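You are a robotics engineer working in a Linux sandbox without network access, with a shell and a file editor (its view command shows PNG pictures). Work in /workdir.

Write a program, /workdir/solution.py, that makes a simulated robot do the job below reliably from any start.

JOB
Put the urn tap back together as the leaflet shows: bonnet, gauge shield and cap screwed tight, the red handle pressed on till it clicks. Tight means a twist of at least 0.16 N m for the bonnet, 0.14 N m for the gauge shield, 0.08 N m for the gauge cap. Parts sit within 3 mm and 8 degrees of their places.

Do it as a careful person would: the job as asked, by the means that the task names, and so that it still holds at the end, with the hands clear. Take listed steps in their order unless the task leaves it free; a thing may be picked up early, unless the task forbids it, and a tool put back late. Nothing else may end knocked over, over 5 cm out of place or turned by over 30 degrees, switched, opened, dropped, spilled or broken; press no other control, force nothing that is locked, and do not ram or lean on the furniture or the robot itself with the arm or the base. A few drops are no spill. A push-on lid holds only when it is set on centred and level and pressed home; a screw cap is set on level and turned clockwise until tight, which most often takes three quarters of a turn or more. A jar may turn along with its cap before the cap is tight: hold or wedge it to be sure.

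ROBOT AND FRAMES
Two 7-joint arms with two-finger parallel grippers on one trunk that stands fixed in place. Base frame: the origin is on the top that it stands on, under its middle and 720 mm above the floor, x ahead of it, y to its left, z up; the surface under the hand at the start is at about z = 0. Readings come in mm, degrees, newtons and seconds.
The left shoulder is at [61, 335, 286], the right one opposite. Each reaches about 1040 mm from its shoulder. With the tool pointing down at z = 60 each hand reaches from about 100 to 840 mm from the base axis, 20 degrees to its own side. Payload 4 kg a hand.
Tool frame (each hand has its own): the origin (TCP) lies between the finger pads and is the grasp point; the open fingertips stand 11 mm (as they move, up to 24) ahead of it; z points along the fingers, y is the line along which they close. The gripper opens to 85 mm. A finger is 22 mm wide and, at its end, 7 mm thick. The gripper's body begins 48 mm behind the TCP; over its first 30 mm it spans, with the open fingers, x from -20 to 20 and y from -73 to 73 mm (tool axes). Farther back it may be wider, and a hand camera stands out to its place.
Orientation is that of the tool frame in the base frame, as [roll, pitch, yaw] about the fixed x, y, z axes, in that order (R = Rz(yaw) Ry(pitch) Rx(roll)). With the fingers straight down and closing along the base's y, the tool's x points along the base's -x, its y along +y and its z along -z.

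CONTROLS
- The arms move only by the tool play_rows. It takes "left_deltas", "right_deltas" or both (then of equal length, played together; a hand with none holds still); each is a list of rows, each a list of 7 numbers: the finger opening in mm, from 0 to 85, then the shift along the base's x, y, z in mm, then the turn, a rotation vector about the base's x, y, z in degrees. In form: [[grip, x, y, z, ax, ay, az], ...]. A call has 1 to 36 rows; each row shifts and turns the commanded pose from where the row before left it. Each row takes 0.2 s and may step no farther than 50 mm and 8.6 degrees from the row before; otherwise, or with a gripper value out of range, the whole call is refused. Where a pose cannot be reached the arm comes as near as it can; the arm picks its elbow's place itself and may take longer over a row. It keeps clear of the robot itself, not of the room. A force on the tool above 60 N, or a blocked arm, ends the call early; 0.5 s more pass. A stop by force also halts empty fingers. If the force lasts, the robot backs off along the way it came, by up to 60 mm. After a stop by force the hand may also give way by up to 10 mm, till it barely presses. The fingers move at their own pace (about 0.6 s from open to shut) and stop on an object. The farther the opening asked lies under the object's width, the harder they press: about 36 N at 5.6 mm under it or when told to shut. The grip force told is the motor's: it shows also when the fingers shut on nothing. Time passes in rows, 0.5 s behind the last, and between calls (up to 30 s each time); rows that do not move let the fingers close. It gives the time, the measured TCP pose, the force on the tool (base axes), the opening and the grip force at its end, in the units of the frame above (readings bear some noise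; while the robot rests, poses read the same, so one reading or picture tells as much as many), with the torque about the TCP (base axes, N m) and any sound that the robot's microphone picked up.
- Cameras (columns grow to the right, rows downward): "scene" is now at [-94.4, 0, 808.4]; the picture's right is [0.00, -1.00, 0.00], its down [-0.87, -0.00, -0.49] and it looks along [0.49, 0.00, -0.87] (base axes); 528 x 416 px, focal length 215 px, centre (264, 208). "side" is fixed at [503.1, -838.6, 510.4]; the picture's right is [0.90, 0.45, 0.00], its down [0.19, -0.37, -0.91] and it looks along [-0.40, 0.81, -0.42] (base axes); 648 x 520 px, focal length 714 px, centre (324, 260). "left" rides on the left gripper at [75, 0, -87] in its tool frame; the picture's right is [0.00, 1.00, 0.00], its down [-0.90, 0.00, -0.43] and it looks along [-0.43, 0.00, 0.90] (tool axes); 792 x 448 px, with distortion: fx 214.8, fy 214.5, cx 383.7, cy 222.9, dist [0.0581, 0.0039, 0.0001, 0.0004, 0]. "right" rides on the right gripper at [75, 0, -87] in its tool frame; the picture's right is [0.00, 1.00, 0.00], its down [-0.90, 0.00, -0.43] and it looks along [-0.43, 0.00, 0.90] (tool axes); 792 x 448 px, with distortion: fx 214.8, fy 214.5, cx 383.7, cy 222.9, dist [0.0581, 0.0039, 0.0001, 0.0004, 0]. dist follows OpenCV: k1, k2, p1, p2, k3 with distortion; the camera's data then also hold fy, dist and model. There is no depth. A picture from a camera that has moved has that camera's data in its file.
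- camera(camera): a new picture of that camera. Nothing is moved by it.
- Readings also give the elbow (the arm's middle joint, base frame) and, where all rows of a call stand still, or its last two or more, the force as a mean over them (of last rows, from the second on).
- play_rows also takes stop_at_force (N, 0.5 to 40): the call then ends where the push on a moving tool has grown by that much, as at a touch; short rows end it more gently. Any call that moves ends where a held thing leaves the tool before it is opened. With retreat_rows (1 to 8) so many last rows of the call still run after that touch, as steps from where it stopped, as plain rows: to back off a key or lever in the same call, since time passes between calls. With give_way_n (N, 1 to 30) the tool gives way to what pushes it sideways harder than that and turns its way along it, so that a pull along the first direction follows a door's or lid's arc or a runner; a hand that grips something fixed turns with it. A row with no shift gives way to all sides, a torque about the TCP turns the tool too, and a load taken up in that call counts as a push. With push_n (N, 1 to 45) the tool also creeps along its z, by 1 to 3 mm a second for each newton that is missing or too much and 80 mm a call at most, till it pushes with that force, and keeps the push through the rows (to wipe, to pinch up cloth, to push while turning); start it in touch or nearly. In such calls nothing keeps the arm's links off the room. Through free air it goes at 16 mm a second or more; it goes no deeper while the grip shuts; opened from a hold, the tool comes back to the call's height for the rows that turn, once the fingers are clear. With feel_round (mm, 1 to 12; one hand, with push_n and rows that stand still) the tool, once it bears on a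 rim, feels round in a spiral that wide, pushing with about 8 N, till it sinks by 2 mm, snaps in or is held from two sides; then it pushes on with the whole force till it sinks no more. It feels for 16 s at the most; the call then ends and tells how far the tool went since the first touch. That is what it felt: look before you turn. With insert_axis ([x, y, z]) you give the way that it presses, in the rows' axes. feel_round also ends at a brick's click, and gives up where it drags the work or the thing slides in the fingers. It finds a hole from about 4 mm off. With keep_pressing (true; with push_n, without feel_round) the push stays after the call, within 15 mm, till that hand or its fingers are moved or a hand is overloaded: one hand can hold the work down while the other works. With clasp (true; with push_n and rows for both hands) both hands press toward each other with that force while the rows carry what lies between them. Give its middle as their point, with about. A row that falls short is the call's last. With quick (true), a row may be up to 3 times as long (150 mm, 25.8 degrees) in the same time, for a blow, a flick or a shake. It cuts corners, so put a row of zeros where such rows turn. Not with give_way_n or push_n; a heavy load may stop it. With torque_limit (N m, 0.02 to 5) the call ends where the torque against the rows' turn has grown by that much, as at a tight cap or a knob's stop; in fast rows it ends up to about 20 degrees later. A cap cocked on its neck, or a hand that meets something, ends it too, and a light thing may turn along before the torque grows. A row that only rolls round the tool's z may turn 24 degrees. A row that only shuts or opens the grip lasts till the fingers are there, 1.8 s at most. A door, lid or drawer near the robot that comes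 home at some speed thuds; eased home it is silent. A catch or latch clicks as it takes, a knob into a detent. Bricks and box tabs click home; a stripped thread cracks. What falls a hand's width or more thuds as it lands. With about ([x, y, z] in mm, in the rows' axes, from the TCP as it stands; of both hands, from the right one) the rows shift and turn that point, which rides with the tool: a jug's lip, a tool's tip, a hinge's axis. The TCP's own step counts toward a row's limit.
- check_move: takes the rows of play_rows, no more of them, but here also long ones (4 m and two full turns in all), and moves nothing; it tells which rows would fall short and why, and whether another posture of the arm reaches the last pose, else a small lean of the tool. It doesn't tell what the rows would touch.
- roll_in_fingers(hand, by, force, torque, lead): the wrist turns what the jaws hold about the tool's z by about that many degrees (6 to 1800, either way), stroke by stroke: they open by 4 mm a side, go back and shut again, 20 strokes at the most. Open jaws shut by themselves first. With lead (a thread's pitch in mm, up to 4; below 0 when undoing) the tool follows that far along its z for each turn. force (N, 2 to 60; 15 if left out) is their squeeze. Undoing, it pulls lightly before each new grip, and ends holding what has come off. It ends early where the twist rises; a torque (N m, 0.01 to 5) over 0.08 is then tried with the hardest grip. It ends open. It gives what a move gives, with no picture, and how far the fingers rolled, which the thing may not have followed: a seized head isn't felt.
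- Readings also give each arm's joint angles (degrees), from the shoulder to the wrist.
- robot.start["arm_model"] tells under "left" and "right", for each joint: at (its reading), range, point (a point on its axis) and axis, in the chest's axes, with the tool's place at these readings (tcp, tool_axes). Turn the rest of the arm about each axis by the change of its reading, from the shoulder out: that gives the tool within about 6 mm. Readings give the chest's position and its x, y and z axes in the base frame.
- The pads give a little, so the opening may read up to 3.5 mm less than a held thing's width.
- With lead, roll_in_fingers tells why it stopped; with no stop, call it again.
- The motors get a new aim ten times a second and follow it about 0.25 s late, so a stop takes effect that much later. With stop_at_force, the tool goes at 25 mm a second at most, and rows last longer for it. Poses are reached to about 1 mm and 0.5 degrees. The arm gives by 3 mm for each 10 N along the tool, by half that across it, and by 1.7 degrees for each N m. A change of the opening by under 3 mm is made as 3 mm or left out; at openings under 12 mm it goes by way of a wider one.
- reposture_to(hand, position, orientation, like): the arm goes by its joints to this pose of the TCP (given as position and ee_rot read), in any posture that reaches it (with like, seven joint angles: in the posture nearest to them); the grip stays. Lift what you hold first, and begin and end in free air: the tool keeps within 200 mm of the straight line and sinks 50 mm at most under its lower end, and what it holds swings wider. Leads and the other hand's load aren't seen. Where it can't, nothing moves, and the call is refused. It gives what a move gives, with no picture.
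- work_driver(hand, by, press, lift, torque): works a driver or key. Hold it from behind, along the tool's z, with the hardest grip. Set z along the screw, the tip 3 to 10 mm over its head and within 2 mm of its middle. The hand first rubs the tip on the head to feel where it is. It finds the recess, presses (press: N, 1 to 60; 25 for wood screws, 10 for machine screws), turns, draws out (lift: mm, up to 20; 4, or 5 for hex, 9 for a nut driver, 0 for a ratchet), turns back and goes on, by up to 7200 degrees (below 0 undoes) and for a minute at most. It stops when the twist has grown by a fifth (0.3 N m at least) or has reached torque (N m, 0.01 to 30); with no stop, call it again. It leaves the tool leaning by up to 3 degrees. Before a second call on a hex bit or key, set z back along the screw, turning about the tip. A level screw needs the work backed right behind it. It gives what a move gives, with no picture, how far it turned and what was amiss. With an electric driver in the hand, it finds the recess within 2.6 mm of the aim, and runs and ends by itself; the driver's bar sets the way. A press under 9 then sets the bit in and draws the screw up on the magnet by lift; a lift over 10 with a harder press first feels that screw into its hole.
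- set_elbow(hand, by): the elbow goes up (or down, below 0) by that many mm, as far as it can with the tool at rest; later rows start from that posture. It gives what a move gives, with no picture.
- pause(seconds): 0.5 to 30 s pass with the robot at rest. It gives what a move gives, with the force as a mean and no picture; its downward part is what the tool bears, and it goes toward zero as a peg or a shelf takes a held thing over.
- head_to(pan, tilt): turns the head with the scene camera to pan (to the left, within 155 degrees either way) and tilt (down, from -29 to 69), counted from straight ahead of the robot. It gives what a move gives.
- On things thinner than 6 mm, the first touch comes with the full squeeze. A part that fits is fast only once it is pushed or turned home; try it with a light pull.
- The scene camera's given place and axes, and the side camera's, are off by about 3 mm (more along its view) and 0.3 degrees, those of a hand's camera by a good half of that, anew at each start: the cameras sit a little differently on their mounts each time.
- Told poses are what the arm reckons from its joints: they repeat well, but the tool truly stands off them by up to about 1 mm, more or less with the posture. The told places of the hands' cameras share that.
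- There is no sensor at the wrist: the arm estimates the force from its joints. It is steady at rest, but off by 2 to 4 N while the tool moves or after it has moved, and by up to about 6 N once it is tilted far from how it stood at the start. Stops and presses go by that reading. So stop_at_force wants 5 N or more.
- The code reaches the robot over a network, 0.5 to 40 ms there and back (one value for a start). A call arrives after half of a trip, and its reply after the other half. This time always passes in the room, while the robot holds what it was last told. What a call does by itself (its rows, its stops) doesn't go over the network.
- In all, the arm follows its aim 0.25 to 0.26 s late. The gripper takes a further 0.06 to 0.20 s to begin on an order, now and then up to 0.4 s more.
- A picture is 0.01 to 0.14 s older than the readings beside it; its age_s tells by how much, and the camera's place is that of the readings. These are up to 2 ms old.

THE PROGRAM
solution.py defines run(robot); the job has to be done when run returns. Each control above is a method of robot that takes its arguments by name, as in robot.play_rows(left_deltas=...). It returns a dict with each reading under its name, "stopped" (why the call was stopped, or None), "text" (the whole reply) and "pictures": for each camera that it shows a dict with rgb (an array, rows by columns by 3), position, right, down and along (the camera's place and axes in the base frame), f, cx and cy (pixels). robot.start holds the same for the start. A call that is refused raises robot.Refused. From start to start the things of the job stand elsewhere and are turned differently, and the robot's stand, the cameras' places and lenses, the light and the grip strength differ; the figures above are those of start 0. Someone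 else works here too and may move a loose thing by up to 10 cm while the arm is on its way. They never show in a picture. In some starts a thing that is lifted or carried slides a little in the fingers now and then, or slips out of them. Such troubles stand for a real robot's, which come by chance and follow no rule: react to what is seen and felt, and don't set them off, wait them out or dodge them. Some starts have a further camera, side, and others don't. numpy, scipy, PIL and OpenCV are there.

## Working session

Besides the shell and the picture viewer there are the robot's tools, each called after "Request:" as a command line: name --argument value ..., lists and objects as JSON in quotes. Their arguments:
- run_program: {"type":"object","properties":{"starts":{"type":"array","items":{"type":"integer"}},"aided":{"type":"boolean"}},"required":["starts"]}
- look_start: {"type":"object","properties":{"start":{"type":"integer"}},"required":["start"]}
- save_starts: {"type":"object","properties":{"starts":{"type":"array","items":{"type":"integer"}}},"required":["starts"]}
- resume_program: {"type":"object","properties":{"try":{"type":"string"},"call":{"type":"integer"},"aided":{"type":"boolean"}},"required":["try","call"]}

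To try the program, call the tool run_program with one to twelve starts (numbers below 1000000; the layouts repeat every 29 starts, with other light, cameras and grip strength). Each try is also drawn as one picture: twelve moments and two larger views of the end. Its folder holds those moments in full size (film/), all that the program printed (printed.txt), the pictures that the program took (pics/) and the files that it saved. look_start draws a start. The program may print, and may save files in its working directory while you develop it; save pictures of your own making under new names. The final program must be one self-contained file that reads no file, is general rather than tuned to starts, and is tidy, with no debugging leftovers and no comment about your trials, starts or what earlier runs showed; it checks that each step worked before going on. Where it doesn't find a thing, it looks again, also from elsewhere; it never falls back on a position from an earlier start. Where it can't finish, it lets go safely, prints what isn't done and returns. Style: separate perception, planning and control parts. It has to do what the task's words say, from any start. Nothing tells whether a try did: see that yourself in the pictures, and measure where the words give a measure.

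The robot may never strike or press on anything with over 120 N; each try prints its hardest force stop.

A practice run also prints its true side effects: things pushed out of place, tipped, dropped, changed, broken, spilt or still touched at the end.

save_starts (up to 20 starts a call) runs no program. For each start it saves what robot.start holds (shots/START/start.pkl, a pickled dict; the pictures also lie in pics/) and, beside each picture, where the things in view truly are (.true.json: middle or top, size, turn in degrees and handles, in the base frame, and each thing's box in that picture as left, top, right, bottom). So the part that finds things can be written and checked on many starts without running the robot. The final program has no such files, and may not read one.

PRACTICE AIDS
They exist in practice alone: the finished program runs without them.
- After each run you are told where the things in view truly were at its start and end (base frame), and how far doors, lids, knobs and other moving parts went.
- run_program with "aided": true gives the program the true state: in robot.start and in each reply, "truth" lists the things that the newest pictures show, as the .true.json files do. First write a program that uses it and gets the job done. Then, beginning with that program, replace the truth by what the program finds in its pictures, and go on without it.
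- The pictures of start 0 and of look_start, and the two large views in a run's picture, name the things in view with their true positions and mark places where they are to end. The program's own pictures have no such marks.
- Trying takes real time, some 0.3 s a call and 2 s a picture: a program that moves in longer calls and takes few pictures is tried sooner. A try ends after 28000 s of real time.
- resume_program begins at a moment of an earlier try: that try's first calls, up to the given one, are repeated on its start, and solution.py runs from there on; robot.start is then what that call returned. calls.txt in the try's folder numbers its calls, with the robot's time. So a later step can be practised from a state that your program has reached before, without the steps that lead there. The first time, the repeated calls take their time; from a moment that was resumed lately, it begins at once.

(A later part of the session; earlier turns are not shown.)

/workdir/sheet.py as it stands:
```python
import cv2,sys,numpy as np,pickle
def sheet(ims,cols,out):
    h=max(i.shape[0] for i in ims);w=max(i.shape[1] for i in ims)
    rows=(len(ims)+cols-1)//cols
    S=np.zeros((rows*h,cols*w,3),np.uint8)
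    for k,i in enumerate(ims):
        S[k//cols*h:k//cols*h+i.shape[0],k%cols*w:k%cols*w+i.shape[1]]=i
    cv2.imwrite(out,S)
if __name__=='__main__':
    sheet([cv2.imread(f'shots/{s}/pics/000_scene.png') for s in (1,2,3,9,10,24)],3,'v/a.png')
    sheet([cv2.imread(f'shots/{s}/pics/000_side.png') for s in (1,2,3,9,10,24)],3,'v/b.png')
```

```bash
cd /workdir && cat src/g_find.py src/h_kin.py
```

```text
def tilt_of(pose):
    """0 for an upright thing, 90 for one that lies, 180 for one upside down."""
    return 90 * round(angle_between(pose.axis, Z) / 90)


def yaw_of(pose):
    return bearing(pose.axis if tilt_of(pose) == 90 else pose.R[:, 0])


def postures(kind):
    """The ways in which a thing can rest on the table: its tilt, and whether it is turned end for end."""
    if kind is TAP or kind is BLOCK:
        return [(0, 0)] + [(0, 180)] * (kind is BLOCK)
    return [(0, 0), (90, 0)] + [(90, 180), (180, 0)] * (not kind.two_ended)


def silhouette_colour(kind, pose, views):
    """How well a thing in this pose would have its colour in the pictures."""
    shares = []
    for view in views:
        mask = view.draw(np.zeros_like(view.covered), kind.shape.placed(pose)) > view.covered
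        if mask.any():
            shares.append(likeness(view, kind.colour)[mask].mean())
    return np.mean(shares) if shares else 0.0


def footprint_peaks(kind, tilt, views, favour, count=4):
    """Places and yaws where a patch of a thing's colour, as large as its footprint, has bare table round it."""
    def mean_over(mask, values):
        return cv2.filter2D(values, -1, np.float32(mask / mask.sum()), borderType=cv2.BORDER_CONSTANT)

    corners = kind.resting(tilt).apply(kind.shape.corners)
    level = min(kind.level, 0.7 * corners[:, 2].max())
    patch, bare = colour_map(views, kind.colour, level), bare_map(views, 0.6 * level)
    outline = cv2.convexHull(np.float32(corners[:, :2]))[:, 0]
    reach = int(np.hypot(*outline.T).max() / CELL) + 8
    responses, yaws = [], [0] if kind.round and tilt != 90 else np.arange(0, 360 if kind is TAP else 180, 10)
    for yaw in yaws:
        inside = np.zeros((2 * reach + 1,) * 2, np.uint8)
        cells = outline @ turn(Z, yaw)[:2, :2].T / CELL + reach
        cv2.fillConvexPoly(inside, np.int32(cells[:, ::-1] * 8), 1, shift=3)
        near, far = (cv2.dilate(inside, np.ones((n, n))) for n in (7, 13))
        contrast = mean_over(inside, patch) - mean_over(near - inside, patch)
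        responses.append(contrast * (0.1 + mean_over(far - near, bare) ** 2))
    response, which, peaks = favour * np.max(responses, 0), np.argmax(responses, 0), []
    least = max(0.04, 0.3 * response.max())
    while len(peaks) < count and response.max() > least:
        cell = np.unravel_index(response.argmax(), response.shape)
        peaks.append((GROUND[cell], yaws[which[cell]], response[cell]))
        response[level_distance(GROUND, GROUND[cell]) < min(reach * CELL, 60)] = 0
    return peaks


def nearest_views(views, place, count=3):
    seeing = [view for view in views if view.shows(place[None])[0]]
    return sorted(seeing, key=lambda view: np.linalg.norm(view.pose.p - place))[:count]


def settle(kind, guess, views, reach, turns):
    """Fit a thing that rests on the table, from a guess that may be off by reach and turned by up to turns."""
    middle = guess.apply(kind.middle)
    views = nearest_views(views, middle)
    if not views:
        return Match(guess)
    if kind.round and tilt_of(guess) != 90:
        turns = 0.0
    pixel = np.linalg.norm(views[0].pose.p - middle) / views[0].focal[0]
    guesses = [guess.turned(turn(Z, yaw), middle) for yaw in np.linspace(-turns, turns, 2 * int(0.8 * turns ** 0.5) + 1)]
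    guess = shift_search(kind.shape, guesses, views, level_shifts(reach, max(pixel, reach / 10)))
    match = fit(kind.shape, guess, views, (3, 3, 0.5, 0, 0, min(turns, 5)), kind.middle, reaches=(2, 1.5, 1.2, 1.2))
    match.colour = silhouette_colour(kind, match.pose, views)
    return match


def candidates(kind, views, favour):
    """Matches for a thing anywhere on the table; favour is a map of how likely each place is."""
    matches, peaks = [], {}
    for tilt, flip in postures(kind):
        if tilt not in peaks:
            peaks[tilt] = footprint_peaks(kind, tilt, views, favour)
        for place, yaw, response in peaks[tilt]:
            matches.append(settle(kind, kind.resting(tilt, place, yaw + flip), views, 8, 8 if kind.long else 30))
            matches[-1].footprint = response * (0.7 if tilt and not kind.long else 1)
    return [match for match in matches if match.convincing]


def close_match(kind, believed, views):
    """The best match near a believed pose, in whichever posture the thing may have been mistaken for that."""
    lies, matches = tilt_of(believed) == 90, []
    for tilt, flip in postures(kind):
        if (tilt == 90) == lies or not kind.long:
            guess = kind.resting(tilt, believed.apply(kind.middle), yaw_of(believed) + flip)
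            matches.append(settle(kind, guess, views, 10, 8 if kind.long else 90))
            matches[-1].score += 0.03 * (angle_between(guess.axis, believed.axis) < 30)
    return max(matches, key=lambda match: match.score * match.colour ** 0.5)


ROOM_CELL, ROOM_MOST = 2 * CELL, 60.0


def clutter_heights(views, occupied):
    """A map of how high unknown things may stand.

    Navy plates are stands with a post on them; large pale things are leaflets, which slope up and away.
    """
    def patches(colour, least, size):
        mask = ndimage.binary_closing(occupied & (colour_map(views, colour, 0) > least), np.ones((5, 5)))
        return ndimage.binary_opening(ndimage.binary_fill_holes(mask), np.ones((size, size)))

    occupied = ndimage.binary_opening(ndimage.binary_fill_holes(occupied), np.ones((4, 4)))
    leaflets = ndimage.binary_dilation(patches("white", 0.3, 36), iterations=8) & occupied
    slopes = np.minimum(10 + 1.4 * CELL * np.cumsum(leaflets, 0), 280) * leaflets
    return np.max([45 * occupied, 180 * patches("navy", 0.15, 24), slopes], axis=0)


class Scene:
    """What is believed to stand where."""

    def __init__(self, feet):
        self.fixed = [(MAST, at())] + [(ARM_FOOT, Pose(foot)) for foot in feet]
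        self.tap = self.block = None
        self.free = self.clutter = None  # a map of the free mat, and a grid of distances from unknown things
        self.loose, self.fitted = {}, {}  # poses of the parts that are not yet in the tap, and of those that are
        self.ruled_out = []  # parts, each with a place where a close look showed something else

    def assembly(self, but=None):
        """Shapes and poses of the tap and of what is in it."""
        parts = [(PARTS[name].shape, pose) for name, pose in self.fitted.items() if name != but]
        return [(TAP.shape, self.tap)] + parts if self.tap else []

    def things(self, but=None):
        """Shapes and poses of all that is known."""
        parts = [(PARTS[name].shape, pose) for name, pose in self.loose.items() if name != but]
        return self.fixed + self.assembly(but) + parts + [(BLOCK.shape, self.block)] * bool(self.block)

    def apart(self, views, but=None):
        """The views, less what the known things stand in front of."""
        hulls = [hull for shape, pose in self.things(but) for hull in shape.placed(pose)]
        return [view.cover(hulls) for view in views]

    def in_tap(self, shape, pose, but=None):
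        """A shape less the edges that the tap and its parts hide when it has this pose."""
        for other, place in self.assembly(but):
            if other is not shape:
                shape = shape.behind(other, pose.inverse() @ place)
        return shape

    def room(self, points, but=None):
        """How far points are from the nearest thing, up to ROOM_MOST."""
        cells = np.moveaxis((points - GROUND[0, 0]) / ROOM_CELL, -1, 0)
        room = np.minimum(ndimage.map_coordinates(self.clutter, cells, order=1, mode="nearest"), ROOM_MOST)
        for shape, pose in self.things(but):
            corners = pose.apply(shape.corners)
            near = ((points > corners.min(0) - ROOM_MOST) & (points < corners.max(0) + ROOM_MOST)).all(-1)
            if near.any():
                room[near] = np.minimum(room[near], shape.distance(pose.local(points[near])))
        return room

    def survey(self, views):
        """Find anew, in pictures of the whole table, all that is loose on it."""
        self.loose, self.block = {}, None
        self.tap = self.tap or self.search(TAP, views, 250 * X)
        if not self.tap:
            return
        self.block = self.search(BLOCK, views, self.tap.p)
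        for name in PARTS:
            if name not in self.fitted:
                self.find(name, views, self.tap.p)
        views = self.apart(views)
        bare = bare_map(views, 0) * (colour_map(views, "white", 0) < 0.8)
        self.free = (bare == 1) & (colour_map(views, "mat", 0) > 0.2)
        heights = ndimage.maximum_filter(clutter_heights(views, bare == 0), 2)[::2, ::2, None]
        self.clutter = (ndimage.distance_transform_edt(np.arange(0, 345, ROOM_CELL) >= heights) - 1) * ROOM_CELL

    def search(self, kind, views, near):
        """The likeliest pose of a thing on the table, or None."""
        favour = 1 / (1 + (level_distance(GROUND, near) / 520) ** 4)
        for other, place in self.ruled_out:
            favour[level_distance(GROUND, place) < 20] *= 0.3 if other is kind else 1
        matches = candidates(kind, self.apart(views), favour)
        return max(matches, key=lambda match: match.score * match.colour * match.footprint).pose if matches else None

    def find(self, name, views, near):
        """Search the pictures for a part."""
        pose = name == "tube" and self.tube_in_block(views) or self.search(PARTS[name], views, near)
        if pose:
            self.loose[name] = pose

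    def tube_in_block(self, views):
        """The tube's pose if it stands in the draining block, else None."""
        if not self.block:
            return None
        guess = self.block @ TUBE_IN_BLOCK
        shape = PARTS["tube"].shape.only(lambda points, eye: points[:, 2] > 40)
        match = fit(shape, guess, nearest_views(views, guess.p + 90 * Z), (0.6, 0.6, 0.3, 0.5, 0.5, 0), reaches=(2, 1.5, 1.2))
        return match.pose if match.score > 0.08 else None

    def sight(self, name, views):
        """Correct a loose part's pose from close pictures; forget it if the last of them does not show it."""
        kind, believed, newest = PARTS[name], self.loose.pop(name), views[-1:]
        if name == "tube" and self.block and level_distance(believed.p, self.block.p) < 30 and not tilt_of(believed):
            block, self.block = self.block, None
            match = settle(BLOCK, block, self.apart(newest), 6, 4)
            if match.convincing:
                self.block = fit(BLOCK.shape, match.pose, self.apart(views), (2, 2, 1, 0, 0, 2)).pose
            else:
                self.block = self.search(BLOCK, newest, block.p)
            self.find(name, views, believed.p)
        elif believed.p[2] > 50:
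            match = self.match_in_tap(name, believed, views)
            if match.convincing:
                self.loose[name] = match.pose
        elif (match := close_match(kind, believed, self.apart(newest))).convincing:
            self.loose[name] = match.pose
            if len(views) > 1 and match.pose.gap(believed)[0] < 4:
                spread = (2, 2, 1, 0, 0, 3 * (tilt_of(believed) == 90 or not kind.round))
                self.loose[name] = fit(kind.shape, believed, self.apart(views, name), spread, kind.middle).pose
        else:
            self.ruled_out.append((kind, believed.apply(kind.middle)))
            self.find(name, newest, believed.p)

    def match_in_tap(self, name, guess, views):
        """The best match for a part on its way into the tap, which may sit higher or lower than guessed."""
        kind, views = PARTS[name], nearest_views(views, guess.apply(PARTS[name].middle))
        shape = self.in_tap(kind.shape, guess, name)
        shifts = np.vstack([level_shifts(2, 1) + z * Z for z in range(-2, 13)])
        match = fit(shape, shift_search(shape, [guess], views, shifts), views, (1, 1, 1.5, 2, 2, 4 * (not kind.round)),
                    kind.middle, reaches=(2, 1.5, 1.2))
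        match.colour = silhouette_colour(kind, match.pose, views)
        return match

    def sight_target(self, step, views):
        """Where a part's underside has to be as it first meets something, and where as it comes to rest."""
        shape = self.in_tap(TAP.shape, self.tap)
        guess = shift_search(shape, [self.tap], views, level_shifts(4, 0.8))
        self.tap = tap = fit(shape, guess, views, (2, 2, 1.5, 0.15, 0.15, 1), [step.x, 0, 60], reaches=(2, 1.5, 1.2)).pose
        rim = shape.only(lambda points, eye: (level_distance(points, step.x * X) < 16) & (points[:, 2] > 50))
        tap = fit(rim, tap, views, (0.7, 0.7, 0.3, 0, 0, 0), reaches=(1.5, 1.2)).pose
        meets, rests = tap.apply([[step.x, 0, step.meets], [step.x, 0, step.rests]])
        if step.over:
            kind, guess = PARTS[step.over], tap @ at(step.x, 0, step_of(step.over).home)
            top = self.in_tap(kind.shape, guess, step.over).only(lambda points, eye: points[:, 2] > kind.height - 12)
            guess = shift_search(top, [guess], views, level_shifts(1.5 + kind.height / 12, 0.5))
            place = fit(top, guess, views, (1, 1, 0.4, 0, 0, 0), reaches=(1.5, 1.2, 1.2)).pose.p
            meets = place * LEVEL + meets[2] * Z
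        return meets, rests if step.centred else meets * LEVEL + rests[2] * Z

    def sight_load(self, load, view, tool, opening):
        """Correct the pose of a part in the fingers from a picture; tells how far it has slid in them."""
        held, kind = load.pose, load.kind
        free = kind.shape.only(lambda points, eye: (abs(held.apply(points)[:, 1]) < opening / 2 - 1)
                               | (held.apply(points)[:, 2] > fingertips(opening) + 8))
        shape, view = self.in_tap(free, tool @ held), view.seen_from(tool.inverse() @ view.pose)
        pads, down = held.local(fingertips(opening) * Z), -tool.R[2]
        there = fit(shape, held, [view], (0.35, 0.1, 0.5, 0.1, 0.3, 0), pads, reaches=(2, 1.5, 1.2))
        guess = shift_search(shape, [held], [view], np.array([down * s + X * x for s in range(-16, 17) for x in (-1, 0, 1)]))
        moved = fit(shape, guess, [view], (1, 0.1, 1.5, 0.1, 4, 0), pads, reaches=(3, 2, 1.5, 1.2))
        load.pose = moved.pose if moved.score > there.score + 0.1 else there.pose
        return np.linalg.norm(load.pose.apply(kind.shape.corners) - held.apply(kind.shape.corners), axis=1).max()


# ======================================================================================
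# Planning
# ======================================================================================


class ArmModel:
    """Kinematics of one seven-joint arm, for many postures at a time."""

    def __init__(self, description, chest):
        self.reference = np.array(description["at"], float)
        self.low, self.high = np.array(description["range"], float).T
        self.points = chest.apply(description["point"])
        self.axes = unit(np.array(description["axis"], float) @ chest.R.T)
        self.tool = chest @ Pose(np.array(description["tcp"], float),
                                 Rotation.from_matrix(np.array(description["tool_axes"]).T).as_matrix())
        points, axes, _, _ = (a[0] for a in self.forward(np.zeros((1, 7))))
        self.foot = points[0] * [1, 1, 0]
        self.shoulder = np.array([*points[0, :2], points[1, 2]])
        self.upper, self.fore = points[3, 2] - points[1, 2], points[5, 2] - points[3, 2]
        self.stretched = self.forward(np.zeros((1, 7)))[3][0]
        self.hand = self.forward(np.zeros((1, 7)))[2][0, 2] - points[5, 2]
        self.signs, self.side = np.sign(axes[:, 1] + axes[:, 2]), np.sign(self.foot[1])

    def forward(self, q):
        """Joint places, joint axes, tool places and tool axes of postures q (n by 7)."""
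        q = np.radians(np.atleast_2d(q) - self.reference)
        R, p = np.broadcast_to(np.eye(3), (len(q), 3, 3)), np.zeros((len(q), 3))
        points, axes = [], []
        for j in range(7):
            points.append(R @ self.points[j] + p)
            axes.append(R @ self.axes[j])
            K = np.cross(np.eye(3), self.axes[j])
            R = R @ (np.eye(3) + np.sin(q[:, j, None, None]) * K + (1 - np.cos(q[:, j, None, None])) * (K @ K))
            p = points[-1] - R @ self.points[j]
        return np.stack(points, 1), np.stack(axes, 1), R @ self.tool.p + p, R @ self.tool.R

    def links(self, q):
        """Convex pieces that enclose the upper arm and the forearm."""
        joints = self.forward(q)[0][0]
        ball = 55 * unit(np.array([corner for corner in product((-1, 0, 1), repeat=3) if any(corner)]))
        places = np.vstack([np.linspace(self.shoulder, joints[3], 5), np.linspace(joints[3], joints[5], 5)])
        return [np.vstack([a + ball, b + ball]) for a, b in zip(places, places[1:])]

    def follow(self, q, p, R, rounds=4):
        """Postures near q that put the tool at places p with axes R, and whether they do."""
        q, lever = np.array(np.atleast_2d(q), float), 200.0
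        for n in range(rounds + 1):
            points, axes, at, has = self.forward(q)
            spin = Rotation.from_matrix(R @ has.transpose(0, 2, 1)).as_rotvec()
            error = np.hstack([p - at, lever * spin])
            if n == rounds:
                return q, np.linalg.norm(error, axis=1) < 1.5
            J = np.concatenate([np.cross(axes, at[:, None] - points), lever * axes], 2)
            weights = np.linalg.solve(J.transpose(0, 2, 1) @ J + 25.0 * np.eye(6), error[..., None])
            q += np.degrees((J @ weights)[..., 0])

    def solve(self, p, R):
        """Postures for tool places p and axes R, with the elbow at its highest, and whether they reach them."""
        wrist = p - self.hand * R[:, :, 2] - self.shoulder
        span = np.linalg.norm(wrist, axis=1, keepdims=True)
        ahead = unit(wrist)
        outward = np.cross(ahead, unit(np.cross(Z, ahead)))
        along = np.clip((self.upper ** 2 - self.fore ** 2 + span ** 2) / (2 * span), -self.upper, self.upper)
        upper = unit(ahead * along + outward * np.sqrt(np.maximum(self.upper ** 2 - along ** 2, 1.0)))
        fore = unit(wrist - upper * self.upper)
        q, frame = np.zeros((len(p), 7)), np.broadcast_to(np.eye(3), R.shape)
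        for j, link in ((0, upper), (2, fore), (4, R[:, :, 2])):
            v = np.einsum("nji,nj->ni", frame, link)
            q[:, j], q[:, j + 1] = np.arctan2(v[:, 1], v[:, 0]), np.arccos(np.clip(v[:, 2], -1, 1))
            frame = frame @ Rotation.from_euler("ZY", q[:, j:j + 2]).as_matrix()
        rest = frame.transpose(0, 2, 1) @ R @ self.stretched.T
        q[:, 6] = np.arctan2(rest[:, 1, 0], rest[:, 0, 0])
        q, reached = self.follow(np.degrees(q) * self.signs, p, R)
        return wrap(q), reached

    def polar(self, pose, twist_near=0.0):
        """A tool pose as the arm has it: the wrist's bearing and distance, the tool's height, lean (two) and twist."""
        wrist = pose.p - self.hand * pose.axis - self.foot
        R = turn(Z, -bearing(wrist)) @ pose.R
        lean = Rotation.from_matrix(swing(-Z, R[:, 2]))
        twist = twist_near + wrap(bearing(lean.inv().apply(R[:, 0])) - twist_near)
        return np.array([bearing(wrist), np.hypot(*wrist[:2]), pose.p[2], *lean.as_rotvec(degrees=True)[:2], twist])

    def unpolar(self, polar):
        way, distance, height, *lean, twist = polar
        R = turn(Z, way) @ Rotation.from_rotvec([*lean, 0], degrees=True).as_matrix() @ tool_down(twist)
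        return Pose((self.foot + distance * heading(way) + self.hand * R[:, 2]) * [1, 1, 0] + height * Z, R)

    def arc(self, start, end, twist_near=0.0):
        """Poses from start to end that go round the arm's foot and do not wind up the wrist."""
        a, b = self.polar(start, twist_near), self.polar(end)
        n = int(np.ceil(max(abs(b - a) / [15, 150, 150, 20, 20, 30]) + 1e-6))
        return [self.unpolar(a + (b - a) * k / n) for k in range(1, n + 1)]

    def station(self, way, distance, height, twist):
        """A pose with the fingers straight down; way and twist count outward, to the arm's own side."""
        return self.unpolar([self.side * way, distance, height, 0, 0, self.side * twist])

    def strain(self, poses):
        """How awkward each of some tool poses is for the arm; infinite where it is out of reach."""
        q, reached = self.solve(np.array([pose.p for pose in poses]), np.array([pose.R for pose in poses]))
        way, distance, twist = np.array([self.polar(pose) for pose in poses])[:, [0, 1, 5]].T
        fine = reached & (abs(q[:, 1::2]) < self.high[1::2] - 4).all(1) & (abs(twist) < 150) & (abs(self.side * way - 20) < 130)
        return np.where(fine, (twist / 110) ** 2 + ((distance - 420) / 260) ** 2, np.inf)
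```

```bash
cd /workdir && cat src/i_plan.py src/m_arm.py
```

```text
PARK = (55, 420, 330, 0)  # stations of an arm: bearing, distance from its foot, height, twist
SURVEYS = ((PARK, (12, 270, 300, -12), (-35, 330, 300, 35), (-66, 260, 300, 50)),
           ((100, 280, 300, -80), (30, 260, 300, -90), (-20, 260, 300, 90), (-50, 380, 300, 0), (-82, 260, 300, 90)))
STAND_OFF, HOVER, LEAST_ROOM, TRAVEL_ROOM, TRAVEL_HEIGHT = 45.0, 28.0, 3.0, 20.0, 60.0


@dataclass
class Plan:
    """Tool poses for one hand to go through, with its fingers at some opening."""
    hand: str
    poses: list
    cost: float
    opening: float = 0.0
    part: Pose = None  # where the part is taken to be


def filled(poses):
    """The same way with a pose at least every 15 mm and 6 degrees."""
    dense = [poses[0]]
    for a, b in zip(poses, poses[1:]):
        distance, angle = a.gap(b)
        dense += [a.toward(b, share) for share in np.linspace(0, 1, int(max(distance / 15, angle / 6)) + 2)[1:]]
    return dense


def grip_pose(kind, part, yaw, lean):
    """The tool's pose for a grip with its camera toward yaw, and the fingers leaning that way by lean."""
    R = tool_down(yaw) @ turn(Y, lean)
    lying = tilt_of(part) == 90
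    if not lean and not lying:
        return Pose(part.apply(kind.grip * Z) - R[:, 2] * fingertips(kind.width), R)
    if lying:
        along = min(max(kind.waist, 2 * PAD_HALF * np.cos(np.radians(lean)) + 2.5 if lean else 0), kind.height)
        corner = part.apply(along * Z) * LEVEL + 1.8 * Z
    else:
        foot = min(part.p[2], part.apply(kind.height * Z)[2])
        corner = part.apply(kind.middle) * LEVEL - 3 * np.sign(lean) * heading(yaw) + (foot + max(kind.waist - 10, 1.8)) * Z
    return Pose(corner - R @ [-PAD_HALF * np.sign(lean), 0, fingertips(kind.girth)], R)


def righting(tool, part, dip):
    """The rotation that brings a held part into its next resting posture: one nearer to upright if the grip allows."""
    tilt, fingers = tilt_of(part), tool.axis * LEVEL
    leaning = np.linalg.norm(fingers) > 0.55
    if tilt == 0 or tilt == 90 and leaning and fingers @ part.axis < 0:
        return swing(part.axis, Z)
    if tilt == 180 and not leaning:
        return swing(part.axis, -Z)
    along = unit(part.axis * LEVEL if tilt == 90 else -fingers)
    return swing(part.axis, along - np.tan(np.radians(dip)) * Z)


class Planner:
    """Proposes ways for the hands, the best first. It moves nothing."""

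    def __init__(self, scene, models):
        self.scene, self.models = scene, models

    def clearances(self, poses, points, but=None):
        """For each tool pose, how near points in the tool's frame come to anything; below 0 if into the table."""
        placed = np.array([pose.apply(points) for pose in poses])
        return np.where(placed[..., 2].min(1) > -0.5, self.scene.room(placed, but).min(1), -1)

    def crowding(self, poses, points, but=None):
        """The cost of coming near things; infinite if too near."""
        room = self.clearances(poses, points, but).min()
        return np.inf if room < LEAST_ROOM else 8 / room

    def strain(self, hand, poses):
        """The cost of the most awkward pose; infinite if one is out of reach or too near the other arm."""
        foot = next(model.foot for other, model in self.models.items() if other != hand)
        nearest = min(level_distance(pose.backed(by).p, foot) for pose in poses for by in (40, 150, 300))
        return np.inf if nearest < 115 else self.models[hand].strain(poses).max() + (150 / nearest) ** 4

    def routes(self, hand, start, twist, goal, points, lowest):
        """Clear ways from start to goal, each in three legs: up, round the arm's foot, and up or down."""
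        first, last = self.clearances([start, goal], points) - 1
        far = level_distance(start.p, goal.p) > 100
        for height in np.arange(max(start.p[2], lowest * far), max(start.p[2] + 1, 460), 25):
            a, b = start.at_height(height), goal.at_height(height)
            arc = self.models[hand].arc(a, b, twist)
            across = filled([a, *arc])
            places = np.array([pose.p for pose in across])
            needed = np.minimum(first + 0.15 * level_distance(places, start.p), last + 0.15 * level_distance(places, goal.p))
            if (min(pose.apply(points)[:, 2].min() for pose in across) > TRAVEL_HEIGHT * far
                    and (self.clearances(across, points) > np.minimum(needed, TRAVEL_ROOM)).all()
                    and self.clearances(filled([start, a]), points).min() > min(first, 6)
                    and self.clearances(filled([b, goal]), points).min() > min(last, 6)):
                yield [[a], arc, [goal]]

    def overhead(self, tool, points, room):
        """The lowest pose beside and above a tool's pose that has the camera where the tool was, or None."""
        for up in (0, 30, 60, 90):
            look = tool.shifted(up * Z - CAMERA_OFFSET * unit(tool.R[:, 0] * LEVEL))
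            if self.clearances(filled([look, tool.shifted(up * Z)]), points).min() > room:
                return look
        return None

    def takes(self, name, part, hands, direct):
        """Plans to take a part: a pose to look at it from, two to come near it, the grip, and two to lift it.

        A direct grip holds an upright part from straight above, as the tap needs it; any other only serves to move it.
        """
        kind, plans = PARTS[name], []
        opening = (kind.width if direct else kind.girth) + 14
        points = hand_points(opening)
        for part, yaw, lean in self.grip_choices(kind, part, direct):
            grip = grip_pose(kind, part, yaw, lean)
            lifted = grip.shifted((20 if part.p[2] > 3 and not tilt_of(part) else 4) * Z)
            near, out = grip.backed(STAND_OFF), lifted.backed(STAND_OFF)
            cost = self.crowding([grip, lifted, *filled([grip.backed(8), near, out])], points, name)
            if cost == np.inf:
                continue
            look = self.overhead(grip.backed(60), points, 6) if direct else grip.backed(100)
            between = look and (near.at_height(look.p[2]) if direct else look)
            if look and self.crowding(filled([between, near]), points, name) < 2:
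                upright = not tilt_of(grip.turned(righting(grip, part, kind.dip)) @ grip.inverse() @ part)
                cost += abs(abs(lean) - 51 * bool(tilt_of(part))) / 25 + 0.5 * (lean < 0) + 4 * (not upright)
                plans += [Plan(hand, [look, between, near, grip, lifted, out], cost + self.strain(hand, [look, grip]), opening, part)
                          for hand in hands]
        return sorted((plan for plan in plans if plan.cost < np.inf), key=lambda plan: plan.cost)

    @staticmethod
    def grip_choices(kind, part, direct):
        """The part's pose, with the yaw and lean of the tool, for each grip worth trying."""
        tilt, around = tilt_of(part), np.arange(0, 360, 15)
        if direct:
            yaws = around if kind.round else yaw_of(part) + np.array([0, 180])
            return product([part] * (tilt == 0), yaws, [0])
        if tilt == 90:
            ends = [part] + [part.turned(turn(part.R[:, 0], 180), part.apply(kind.middle))] * kind.two_ended
            return product(ends, yaw_of(part) + np.array([0, 180]), (-50, -40, -20, 0, 20, 40, 50, 60))
        return product([part], around, (-45, 45) if tilt else (-25, 1, 15, 30, 45, 60))

    def spots(self, hands, near):
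        """Free places on the table from which one of these hands easily takes a part, the best first."""
        spots = GROUND[::12, ::12][ndimage.uniform_filter(np.float32(self.scene.free), 25, mode="constant")[::12, ::12] > 0.93]
        spots = spots[level_distance(spots, self.scene.tap.p) < 330]
        room = np.min([self.scene.room(spots + z * Z) for z in (10, 50, 100)], axis=0)
        reach = np.min([abs(level_distance(spots, self.models[hand].foot) - 440) for hand in hands], axis=0)
        feet = np.min([level_distance(spots, pose.p) for _, pose in self.scene.fixed], axis=0)
        cost = level_distance(spots, near) / 300 + (reach / 170) ** 4 + (150 / feet) ** 4 + (ROOM_MOST - room) / 10
        return spots[room > 35][np.argsort(cost[room > 35])]

    def set_downs(self, hand, tool, load, opening, inserters):
        """Plans to put a held part where it is better taken again: a pose above, the one to let go at, one to leave by."""
        kind, empty, loaded = load.kind, hand_points(opening + 12), hand_points(opening, load)
        tool = tool.turned(righting(tool, tool @ load.pose, kind.dip))
        for spot in islice(self.spots(inserters, tool.p), 0, 60, 2):
            plans = []
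            for yaw in range(0, 360, 30):
                down = tool.turned(turn(Z, yaw))
                lowest = min((down @ load.pose).apply(kind.shape.corners)[:, 2].min(), down.apply(empty)[:, 2].min() - 1)
                down = down.shifted(spot - (down @ load.pose).apply(kind.middle) * LEVEL - lowest * Z)
                poses = [down.shifted(35 * Z), down, down.backed(STAND_OFF + 10)]
                cost = self.strain(hand, poses)
                if cost < np.inf:
                    cost += self.crowding(poses[:1], loaded) + self.crowding(poses, empty)
                    part = down @ load.pose
                    plans.append(Plan(hand, poses, cost, opening + 12, kind.resting(tilt_of(part), spot, yaw_of(part))))
            for plan in sorted(plans, key=lambda plan: plan.cost)[:3]:
                if plan.cost < 4 and self.promising(load.name, plan.part, inserters):
                    yield plan

    def promising(self, name, part, inserters):
        """Whether a part in this pose can be taken in a grip that gets it on."""
        direct = not tilt_of(part)
        return any(plan.cost < 4 for plan in self.takes(name, part, inserters if direct else HANDS, direct))

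    def insertions(self, step, hand, load=None):
        """Plans to bring a part into the tap: a pose to look down on its place, two above it, and the lowest."""
        kind, tap = PARTS[step.part], self.scene.tap
        load = load or Load(step.part, grip_pose(kind, at(), 0, 0).inverse())
        empty, loaded = hand_points(kind.width + 12), hand_points(kind.width, load)
        plans = []
        for yaw in yaw_of(tap) + np.arange(0, 360, 15 if kind.round else 180):
            R = swing(tool_down(yaw) @ load.pose.axis, Z) @ tool_down(yaw)
            hover, lowest = (Pose(tap.apply([step.x, 0, z]) - R @ load.pose.p, R) for z in (step.clears + HOVER, step.rests))
            look = self.overhead(hover, loaded, 12)
            if look:
                room = self.clearances([lowest.backed(by) for by in (4, 20, 45)], empty, step.over).min()
                cost = self.strain(hand, [look, lowest]) + (2 / room if room > 2 else np.inf) + (look.p[2] - hover.p[2]) / 90
                plans.append(Plan(hand, [look, hover.at_height(look.p[2]), hover, lowest], cost))
        return sorted((plan for plan in plans if plan.cost < np.inf), key=lambda plan: plan.cost)


# ======================================================================================
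# Control
# ======================================================================================

ROW_TURN, ROWS_A_CALL = 8.4, 36
FAST, CAREFUL, SLOW = 30.0, 15.0, 3.0  # mm a row
TOUCH = 6.0  # N


class Body:
    """The robot with its newest readings."""

    def __init__(self, robot):
        self.robot, self.readings = robot, robot.start
        chest = Pose(np.array(robot.start["chest position"], float),
                     Rotation.from_matrix(np.array(robot.start["chest axes"], float).T).as_matrix())
        self.arms = {hand: Arm(self, hand, ArmModel(robot.start["arm_model"][hand], chest)) for hand in HANDS}

    def call(self, control, **arguments):
        try:
            self.readings = getattr(self.robot, control)(**arguments)
        except self.robot.Refused as refusal:
            raise Trouble(f"{control} was refused: {refusal}") from refusal
        return self.readings


class Arm:
    """One arm with its gripper and camera."""

    def __init__(self, body, hand, model):
        self.body, self.hand, self.model, self.load = body, hand, model, None
        self.aim, self.asked_opening = self.pose, min(self.opening, 85.0)
        self.mount = camera_mount(body.robot.start["pictures"][hand], self.pose)

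    def reading(self, name):
        return np.array(self.body.readings[f"{self.hand}_{name}"], float)

    @property
    def pose(self):
        return Pose(self.reading("position"), Rotation.from_euler("xyz", self.reading("ee_rot"), True).as_matrix())

    @property
    def opening(self):
        return float(self.reading("width"))

    @property
    def joints(self):
        return self.reading("joint angles")

    @property
    def twist(self):
        """Roughly how far the wrist is wound."""
        return -self.model.side * self.joints[6]

    def picture(self):
        """The hand camera's view, less what the fingers, their load and the arms stand in front of."""
        tool = self.pose
        hulls = [tool.apply(block.corners) for block in finger_blocks(self.opening)]
        hulls += self.load.kind.shape.placed(tool @ self.load.pose) if self.load else []
        hulls += [hull for arm in self.body.arms.values() for hull in arm.model.links(arm.joints)]
        return View(self.body.robot.camera(camera=self.hand)["pictures"][self.hand], tool @ self.mount).cover(hulls)

    def rows(self, poses, shift, spin=ROW_TURN):
        """Rows that lead the commanded pose through poses in straight lines."""
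        rows = []
        for start, end in zip([self.aim, *poses], poses):
            move, twist = end.p - start.p, Rotation.from_matrix(end.R @ start.R.T).as_rotvec(degrees=True)
            n = int(np.ceil(max(np.linalg.norm(move) / shift, np.linalg.norm(twist) / spin, 1e-6)))
            rows += [[float(v) for v in (self.asked_opening, *move / n, *twist / n)]] * n
        return rows

    def still(self, count):
        return [[self.asked_opening, 0, 0, 0, 0, 0, 0]] * count

    def reaches(self, poses):
        """Whether the robot says that it can take the tool through these poses."""
        try:
            reply = self.body.robot.check_move(**{f"{self.hand}_deltas": self.rows(poses, 4000, 90)})
        except self.body.robot.Refused:
            return False
        return "every row is in reach" in reply["text"]

    def play(self, rows, **options):
        """Play rows and keep track of the commanded pose; tells why they were stopped, if so."""
        for first in range(0, len(rows), ROWS_A_CALL):
            batch = rows[first:first + ROWS_A_CALL]
            stopped = self.body.call("play_rows", **{f"{self.hand}_deltas": batch}, **options)["stopped"]
            for row in batch:
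                self.aim = self.aim.shifted(row[1:4]).turned(Rotation.from_rotvec(row[4:], degrees=True).as_matrix())
            distance, angle = self.aim.gap(self.pose)
            if stopped or distance > 20 or angle > 5 or "push_n" in options:
                self.aim = self.pose
            if self.load and self.opening < self.asked_opening + 1.5:
                self.load = None
                raise Trouble("it has slipped out of the fingers")
            if stopped:
                return stopped
        return None

    def move(self, *poses, shift=CAREFUL, rest=0):
        """Go through poses in free air."""
        stopped = self.play(self.rows(poses, shift) + self.still(rest))
        distance, angle = self.pose.gap(poses[-1])
        if stopped or distance > 5 or angle > 4:
            self.aim = self.pose
            raise Trouble(stopped or "the hand fell short of where it was sent")

    def creep(self, goal, point=np.zeros(3)):
        """Bring a point of the tool to a place in ever shorter stages, each of which takes out the lag of the last.

        Tells whether it got there without touching anything.
        """
        planned = self.pose.apply(point)
        way = goal - planned
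        stages = int(np.log2(max(np.linalg.norm(way) / 2, 1)))
        for left in [*0.5 ** np.arange(1, stages + 1), 0]:
            lag, step = planned - self.pose.apply(point), goal - left * way - planned
            if self.play(self.rows([self.aim.shifted(step + 0.8 * lag)], SLOW), stop_at_force=TOUCH):
                return False
            planned = planned + step
        return True

    def set_opening(self, opening):
        self.asked_opening = float(min(opening, 85.0))
        self.play(self.still(1))

    def let_go(self, opening):
        self.load = None
        self.set_opening(opening)

    def feel_in(self):
        """Push lightly and feel round till the load sinks into its place."""
        self.play(self.still(3), push_n=10, feel_round=3)

    def press_till_click(self):
        """Press down, harder step by step; tells whether a click was heard."""
        for _ in range(18):
            stopped = self.play(self.rows([self.aim.shifted(-1.5 * Z)], 1) + self.still(2))
            clicked = any(word in str(self.body.readings.get("heard", "")) for word in ("snap", "click"))
            if clicked or stopped or self.reading("wrist_force")[2] > 52:
                self.aim = self.pose
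                return clicked
        return False

    def roll(self, degrees, torque):
        """Turn what is between the fingers along a thread; tells whether that torque was reached, and after what turn."""
        self.load = None
        reply = self.body.call("roll_in_fingers", hand=self.hand, by=degrees, force=30, torque=torque, lead=2)
        self.aim, self.asked_opening = self.pose, self.opening
        return "torque" in (reply["stopped"] or ""), abs(reply.get("fingers rolled", degrees))

    def unwind(self):
        """Bring the joints into their usual posture for the present pose of the tool."""
        pose = self.aim
        usual = self.model.solve(pose.p[None], pose.R[None])[0][0]
        if abs(self.joints - usual).max() > 30:
            self.body.call("reposture_to", hand=self.hand, position=pose.p.tolist(), like=usual.tolist(),
                           orientation=Rotation.from_matrix(pose.R).as_euler("xyz", degrees=True).tolist())
            self.aim = self.pose
```

```bash
cd /workdir && cat src/p_job.py; cat dev.py mk.sh t22.py surv.py
```

```text
# ======================================================================================
# The job
# ======================================================================================

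TRIES_A_STEP, MOVES_A_FETCH, PLANS_A_CHOICE = 6, 7, 25


class Assembler:
    """Carries out the leaflet's steps, with one arm at work and the other parked."""

    def __init__(self, robot):
        self.arms = Body(robot).arms
        self.scene = Scene([arm.model.foot for arm in self.arms.values()])
        self.planner = Planner(self.scene, {hand: arm.model for hand, arm in self.arms.items()})
        self.arm = None  # the one that is not parked
        self.surveys = 0

    # ---- getting about

    def routes(self, arm, goal):
        return self.planner.routes(arm.hand, arm.aim, arm.twist, goal, hand_points(arm.opening, arm.load),
                                   lowest=0 if arm.load else 190)

    @staticmethod
    def follow(arm, legs):
        for leg, shift in zip(legs, (CAREFUL, FAST, CAREFUL)):
            if max(arm.aim.gap(leg[-1])) > 0.5:
                arm.move(*leg, shift=shift, rest=int(leg is legs[-1] or max(leg[-1].gap(legs[-1][-1])) < 0.5))

    def park(self, arm):
        """Take an arm out of the way, high and to its own side."""
        goal = arm.model.station(*PARK)
        ways = islice(self.routes(arm, goal), 0, 12, 3) if self.scene.clutter is not None else ()
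        high = arm.aim.at_height(max(arm.aim.p[2], goal.p[2] + 20))
        way = next((legs for legs in ways if arm.reaches(sum(legs, []))), [[high], arm.model.arc(high, goal, arm.twist), [goal]])
        self.follow(arm, way)
        arm.unwind()
        self.arm = None

    def begin(self, plans):
        """Go to the first pose of the first plan that an arm can carry out, and return that plan, or None."""
        for plan in islice(plans, PLANS_A_CHOICE):
            arm = self.arms[plan.hand]
            if self.arm not in (None, arm):
                self.park(self.arm)
            if not arm.load and abs(arm.opening - plan.opening) > 3:
                arm.set_opening(plan.opening)
            legs = next(self.routes(arm, plan.poses[0]), None)
            if legs and arm.reaches(sum(legs, []) + plan.poses[1:]):
                self.arm = arm
                self.follow(arm, legs)
                return plan
        return None

    # ---- looking

    def survey(self, name):
        """Look over the whole table, from further places too if the part or the tap is not seen."""
        if self.arm:
            self.park(self.arm)
        views = []
        for stations in SURVEYS:
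            for arm in self.arms.values():
                self.arm = arm
                arm.set_opening(85)
                for station in stations:
                    way = arm.model.arc(arm.aim, arm.model.station(*station), arm.twist)
                    if arm.reaches(way):
                        arm.move(*way, shift=FAST, rest=1)
                        views.append(arm.picture())
                self.park(arm)
            self.scene.survey(views)
            if name in self.scene.loose:
                return
        raise Trouble("it is not to be seen" if self.scene.tap else "the tap is not to be seen")

    def check_load(self, view=None):
        """Make sure that the part in the hand has not slid."""
        arm = self.arm
        if self.scene.sight_load(arm.load, view or arm.picture(), arm.pose, arm.opening) > 2:
            raise Trouble("it has slid in the fingers")

    # ---- handling parts

    def take(self, name, plan):
        """Look twice at a part and take it as planned; tells whether it was still where the plan has it."""
        arm, kind, views = self.arm, PARTS[name], []
        part = self.scene.loose[name] = plan.part
        for poses in ([], plan.poses[1:3]):
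            if poses:
                arm.move(*(part @ plan.part.inverse() @ pose for pose in poses), rest=1)
            views.append(arm.picture())
            self.scene.sight(name, views)
            part = self.scene.loose.get(name)
            if not part or part.gap(plan.part)[0] > 4 or angle_between(part.axis, plan.part.axis) > 5:
                return False
        near, grip, lifted, out = (part @ plan.part.inverse() @ pose for pose in plan.poses[2:])
        arm.move(near)
        if not arm.creep(grip.p):
            raise Trouble("the fingers met something on their way to it")
        arm.set_opening(kind.squeeze)
        del self.scene.loose[name]
        if not kind.width - 4.5 < arm.opening < kind.girth + 2.5:
            raise Trouble("the fingers did not close on it")
        held = arm.pose.inverse() @ part
        held = held.turned(swing(held.axis, held.axis * [1, 0, 1]))
        arm.load = Load(name, Pose(held.p * [1, 0, 1], held.R))
        arm.move(lifted, shift=2 * SLOW)
        arm.move(out, rest=1)
        return True

    def set_down(self, inserters):
        """Put the held part on a free spot, upright if the grip allows."""
        arm, load = self.arm, self.arm.load
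        self.scene.sight_load(load, arm.picture(), arm.pose, arm.opening)
        plan = self.begin(self.planner.set_downs(arm.hand, arm.aim, load, arm.opening, inserters))
        if not plan:
            raise Trouble("there is no place to put it down")
        planned = load.pose
        self.scene.sight_load(load, arm.picture(), arm.pose, arm.opening)
        down = plan.poses[1] @ planned @ load.pose.inverse()
        down = down.shifted(max(1 - down.apply(hand_points(arm.opening))[:, 2].min(), 0) * Z)
        arm.move(down.shifted(20 * Z))
        arm.creep(down.p - 0.3 * Z)
        arm.let_go(plan.opening)
        self.scene.loose[load.name] = plan.part
        arm.move(arm.aim.backed(STAND_OFF + 10), shift=3 * SLOW)

    def fetch(self, step, inserters):
        """Get a part into a hand that reaches the tap, upright and held from straight above."""
        for _ in range(MOVES_A_FETCH):
            if step.part not in self.scene.loose:
                self.survey(step.part)
            part = self.scene.loose[step.part]
            direct = self.begin(self.planner.takes(step.part, part, inserters, direct=True))
            plan = direct or self.begin(self.planner.takes(step.part, part, HANDS, direct=False))
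            if not plan:
                raise Trouble("no hand can get at it")
            if self.take(step.part, plan):
                if direct:
                    return self.check_load()
                self.set_down(inserters)
        raise Trouble("it could not be got into a good grip")

    def lower(self, step, plan):
        """Sight the held part's place and lower it until it rests there."""
        arm, views = self.arm, [self.arm.picture()]
        arm.move(*plan.poses[1:3], rest=1)
        views.append(arm.picture())
        self.check_load(views[-1])
        meets, rests = self.scene.sight_target(step, views)
        underside = arm.load.pose.p
        arm.move(arm.aim.shifted((meets - arm.pose.apply(underside)) * LEVEL))
        way = [meets + 2.5 * Z]
        if step.centred:
            way += [meets - 2.5 * Z, rests + (step.centred - step.rests) * Z]
        for goal in way + [rests - 2 * bool(step.torque) * Z]:
            for _ in range(2):
                if arm.creep(goal, underside) or arm.pose.apply(underside)[2] < rests[2] + 1.2:
                    break
                arm.feel_in()
                if arm.pose.apply(underside)[2] < goal[2]:
                    break
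        if arm.pose.apply(underside)[2] > rests[2] + 3:
            raise Trouble("it does not go in")
        self.check_load()

    def screw_tight(self, step):
        """Screw the part down till the twist is reached, and again to be sure that it no longer gives."""
        arm = self.arm
        for _ in range(6):
            tight, turned = arm.roll(400, step.torque)
            if tight and turned < 20:
                return
        raise Trouble("it does not get tight")

    def inspect(self, step, plan):
        """Draw the hand back and see whether the part sits in its place."""
        arm, kind, home = self.arm, PARTS[step.part], self.scene.tap @ at(step.x, 0, step.home)
        top = max(step.clears, step.home + kind.height) + self.scene.tap.p[2]
        arm.move(arm.aim.at_height(top + 15 + fingertips(arm.opening)), rest=1)
        views = [arm.picture()]
        self.scene.fitted[step.part] = home
        look = self.planner.overhead(Pose(arm.aim.p, plan.poses[0].R), hand_points(arm.opening), 12)
        if look and self.begin([Plan(arm.hand, [look], 0, arm.opening)]):
            views.append(arm.picture())
        match = self.scene.match_in_tap(step.part, home, views)
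        return match

    def assemble(self, step):
        """One try at one step of the leaflet."""
        inserters = [hand for hand in HANDS if self.planner.insertions(step, hand)]
        if not inserters:
            raise Trouble("no hand reaches its place")
        self.fetch(step, inserters)
        arm = self.arm
        plan = self.begin(self.planner.insertions(step, arm.hand, arm.load))
        if not plan:
            raise Trouble("the hand does not reach its place")
        self.lower(step, plan)
        if step.torque:
            self.screw_tight(step)
        else:
            if step.clicks and not arm.press_till_click():
                raise Trouble("it does not click")
            arm.let_go(arm.opening + 10)
        self.inspect(step, plan)

    def recover(self, step):
        """Get the hand clear after trouble, and put down what it still holds."""
        arm = self.arm
        if not arm:
            return
        if not arm.load:
            arm.set_opening(max(arm.opening, PARTS[step.part].girth + 12))
        arm.move(arm.aim.backed(STAND_OFF))
        if arm.load:
            self.set_down([hand for hand in HANDS if self.planner.insertions(step, hand)] or HANDS)

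    def run(self):
        for arm in self.arms.values():
            self.park(arm)
        self.survey(STEPS[0].part)
        for number, step in enumerate(STEPS):
            for _ in range(TRIES_A_STEP):
                try:
                    self.assemble(step)
                    break
                except Trouble as trouble:
                    print(f"{PARTS[step.part].label}: {trouble}")
                    self.recover(step)
            else:
                print("Not done:", ", ".join(PARTS[left.part].label for left in STEPS[number:]))
                break
        if self.arm:
            self.park(self.arm)


def run(robot):
    Assembler(robot).run()
import pickle,glob,json,sys,time
from sheet import sheet
np.set_printoptions(precision=2,suppress=True,linewidth=200)
def tri(obs):
    A=np.zeros((3,3));b=np.zeros(3)
    for v,px in obs:
        d=v.rays([px])[0];M=np.eye(3)-np.outer(d,d);A+=M;b+=M@v.pose.p
    p=np.linalg.solve(A,b)
    return p,[np.linalg.norm(v.project(p)-px).round(1) for v,px in obs]
def loadpic(f):
    d=json.load(open(f[:-4]+'.json')); d['rgb']=cv2.imread(f)[:,:,::-1].copy(); return d
def toolpose(r,h): return Pose(np.array(r[h+'_position'],float), Rotation.from_euler('xyz',r[h+'_ee_rot'],degrees=True).as_matrix())
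def zoom(v,centre,half=50,k=5,pts=(),gain=1.0,cols=((0,0,255),(255,0,0),(0,255,255),(255,0,255))):
    c=np.round(v.project(np.array(centre,float)) if len(centre)==3 else centre).astype(int)
    hx,hy=(half,half) if np.isscalar(half) else half
    M=np.array([[k,0,(hx-c[0])*k],[0,k,(hy-c[1])*k]],float)
    im=cv2.warpAffine(cv2.convertScaleAbs(v.rgb[:,:,::-1],alpha=gain),M,(int(2*hx*k),int(2*hy*k)),flags=cv2.INTER_CUBIC)
    for P,col in zip(pts,cols):
        P=np.asarray(P,float)
        if len(P)==0: continue
        for u in (v.project(P) if P.shape[-1]==3 else P).reshape(-1,2):
            u=M@[*u,1]
            if abs(u).max()<5000: cv2.circle(im,(int(u[0]*8),int(u[1]*8)),8,col,-1,cv2.LINE_AA,3)
    return im
def circ(c,r,n=60,R=np.eye(3)):
    a=np.linspace(0,2*np.pi,n,endpoint=False); return np.array(c)+r*np.stack([np.cos(a),np.sin(a),0*a],1)@R.T
def seg(a,b,n=20): return np.linspace(np.array(a,float),np.array(b,float),n)
def boxpts(lo,hi,n=15):
    c=np.array([[x,y,z] for x in (lo[0],hi[0]) for y in (lo[1],hi[1]) for z in (lo[2],hi[2])],float)
    return np.vstack([seg(c[i],c[j],n) for i in range(8) for j in range(i) if bin(i^j).count('1')==1])
from scipy.optimize import least_squares
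MOUNT={'left':Pose(np.array([74.5,0.2,-86.7]),Rotation.from_matrix(np.array([[0,1,0],[-.903,0,-.43],[-.43,0,.903]]).T).as_matrix())}
def delta(v): return Pose(np.array(v[:3],float),Rotation.from_rotvec(np.radians(v[3:6])).as_matrix())
def paramfit(build,x0,views,prior=None,reaches=(5,3,2,1.5,1.5,1.2),verbose=True):
    """build(x,k,eye=None)->(shape,pose,campose); numeric fit with fixed sample topology per round"""
    x=np.array(x0,float)
    def raw(x,k):
        sh,pose,cp=build(x,k); eye=pose.local(cp.p)
        S=[]
        for piece,pp in sh.drawn:
            S.append(rawedges(piece,pp.local(eye),pp))
        p,t=joined(S); return sh,pose,cp,eye,p,t
    for reach in reaches:
        data=[]
        for k,v in enumerate(views):
            sh,pose,cp,eye,p,t=raw(x,k); v.pose=cp
            keep=~sh.hides(p,eye)&v.sees(v.project(pose.apply(p)))
            u,n=v.normals(pose.apply(p[keep]),t[keep]@pose.R.T)
            o,w=v.nearest_edges(u,n,reach); data.append((keep,u+o[:,None]*n,n,np.sqrt(w/(1+(o/max(reach/3,0.35))**2))))
        def res(y):
            R=[]
            for k,v in enumerate(views):
                sh,pose,cp,eye,p,t=raw(y,k); v.pose=cp; keep,u,n,w=data[k]
                R.append(w*((v.project(pose.apply(p[keep]))-u)*n).sum(1))
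            if prior is not None: R.append((y-x0)/np.array(prior)*0.8)
            return np.concatenate(R)
        r=least_squares(res,x,max_nfev=3,method='trf',x_scale='jac'); x=r.x
        res(x)
    if verbose: print('median res',np.median(abs(r.fun)))
    return x,data
def rawedges(piece,eye,pp):
    def ls(a,b,n): 
        return a+(np.arange(n)[:,None]+.5)/n*(b-a),np.tile(unit(b-a),(n,1))
    if isinstance(piece,Block):
        S=[ls(piece.corners[i],piece.corners[i|b],24) for i in range(8) for b in (1,2,4) if not i&b]
    else:
        a=np.linspace(0,2*np.pi,48,endpoint=False)
        S=[(np.column_stack([r*np.cos(a),r*np.sin(a),h+0*a]),np.column_stack([-np.sin(a),np.cos(a),0*a])) for h,r in piece.rings]
        for (h0,r0),(h1,r1) in zip(piece.outline,piece.outline[1:]):
            if piece.sides and h1-h0>0.01:
                c=(r0+(r1-r0)/(h1-h0)*(eye[2]-h0))/max(np.hypot(*eye[:2]),1e-6)
                for s in (-1,1):
                    out=heading(bearing(eye)+s*np.degrees(np.arccos(np.clip(c,-1,1))))
                    k=1 if abs(c)<1 else 0.5
                    S.append(ls(k*r0*out+h0*Z,k*r1*out+h1*Z,12))
    p,t=joined(S); return pp.apply(p),t@pp.R.T
cat src/*.py dev.py > k.py
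from surv import *
st=pickle.load(open('shots/0/start.pkl','rb')); A=models(st)
def scene(s):
    sc=Scene([A[h].foot for h in HANDS]); sc.__dict__.update(pickle.load(open(f'v/scene{s}.pkl','rb'))); return sc
def desc(p):
    g=p.poses[3] if len(p.poses)>3 else p.poses[1]; pol=A[p.hand].polar(g)
    return '%s c%.1f d%.0f tw%.0f l%.0f'%(p.hand[0],p.cost,pol[1],pol[5],angle_between(g.axis,-Z))
if __name__=='__main__':
  for s in map(int,sys.argv[1:]):
    sc=scene(s); P=Planner(sc,A); print('START',s)
    for step in STEPS:
        t=time.time(); n=step.part
        I={h:P.insertions(step,h) for h in HANDS}; ins=[h for h in HANDS if I[h]]
        out=n+' ins:'+','.join(desc(I[h][0]) for h in ins)
        for it in range(3):
            D=P.takes(n,sc.loose[n],ins,True)
            if D: out+=' | direct(%d) '%len(D)+desc(D[0]); break
            D=P.takes(n,sc.loose[n],HANDS,False)
            if not D: out+=' | NONE'; break
            p=D[0]; out+=' | take(%d) '%len(D)+desc(p)
            load=Load(n,p.poses[3].inverse()@p.part); del sc.loose[n]
            q=next(P.set_downs(p.hand,p.poses[5],load,PARTS[n].girth,ins),None)
            if not q: out+=' NO SETDOWN'; break
            out+=' down '+desc(q)+' %s t%d'%(q.part.p[:2].round(),tilt_of(q.part)); sc.loose[n]=q.part
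        sc.loose.pop(n,None); sc.fitted[n]=sc.tap@at(step.x,0,step.home)
        print('  %.1fs'%(time.time()-t),out)
from k import *
from tab2 import truth
def models(st):
    chest = Pose(np.array(st["chest position"], float), Rotation.from_matrix(np.array(st["chest axes"], float).T).as_matrix())
    return {h:ArmModel(st['arm_model'][h],chest) for h in HANDS}
def survey(s,run='025'):
    L=pickle.load(open(glob.glob(f'runs/{run}_start{s}/log.pkl')[0],'rb')); st=L['start']
    M={h:camera_mount(st['pictures'][h],toolpose(st,h)) for h in HANDS}; A=models(st)
    V=[]
    for l in L['log']:
        T=toolpose(l['read'],l['cam']); v=View(l['pic'],T@M[l['cam']]); v.hand=l['cam']
        V.append(v.cover([T.apply(b.corners) for b in finger_blocks(85)]+[u for h in HANDS for u in A[h].links(np.array(l['read'][h+'_joint angles']))]))
    return V,truth(s),A
```

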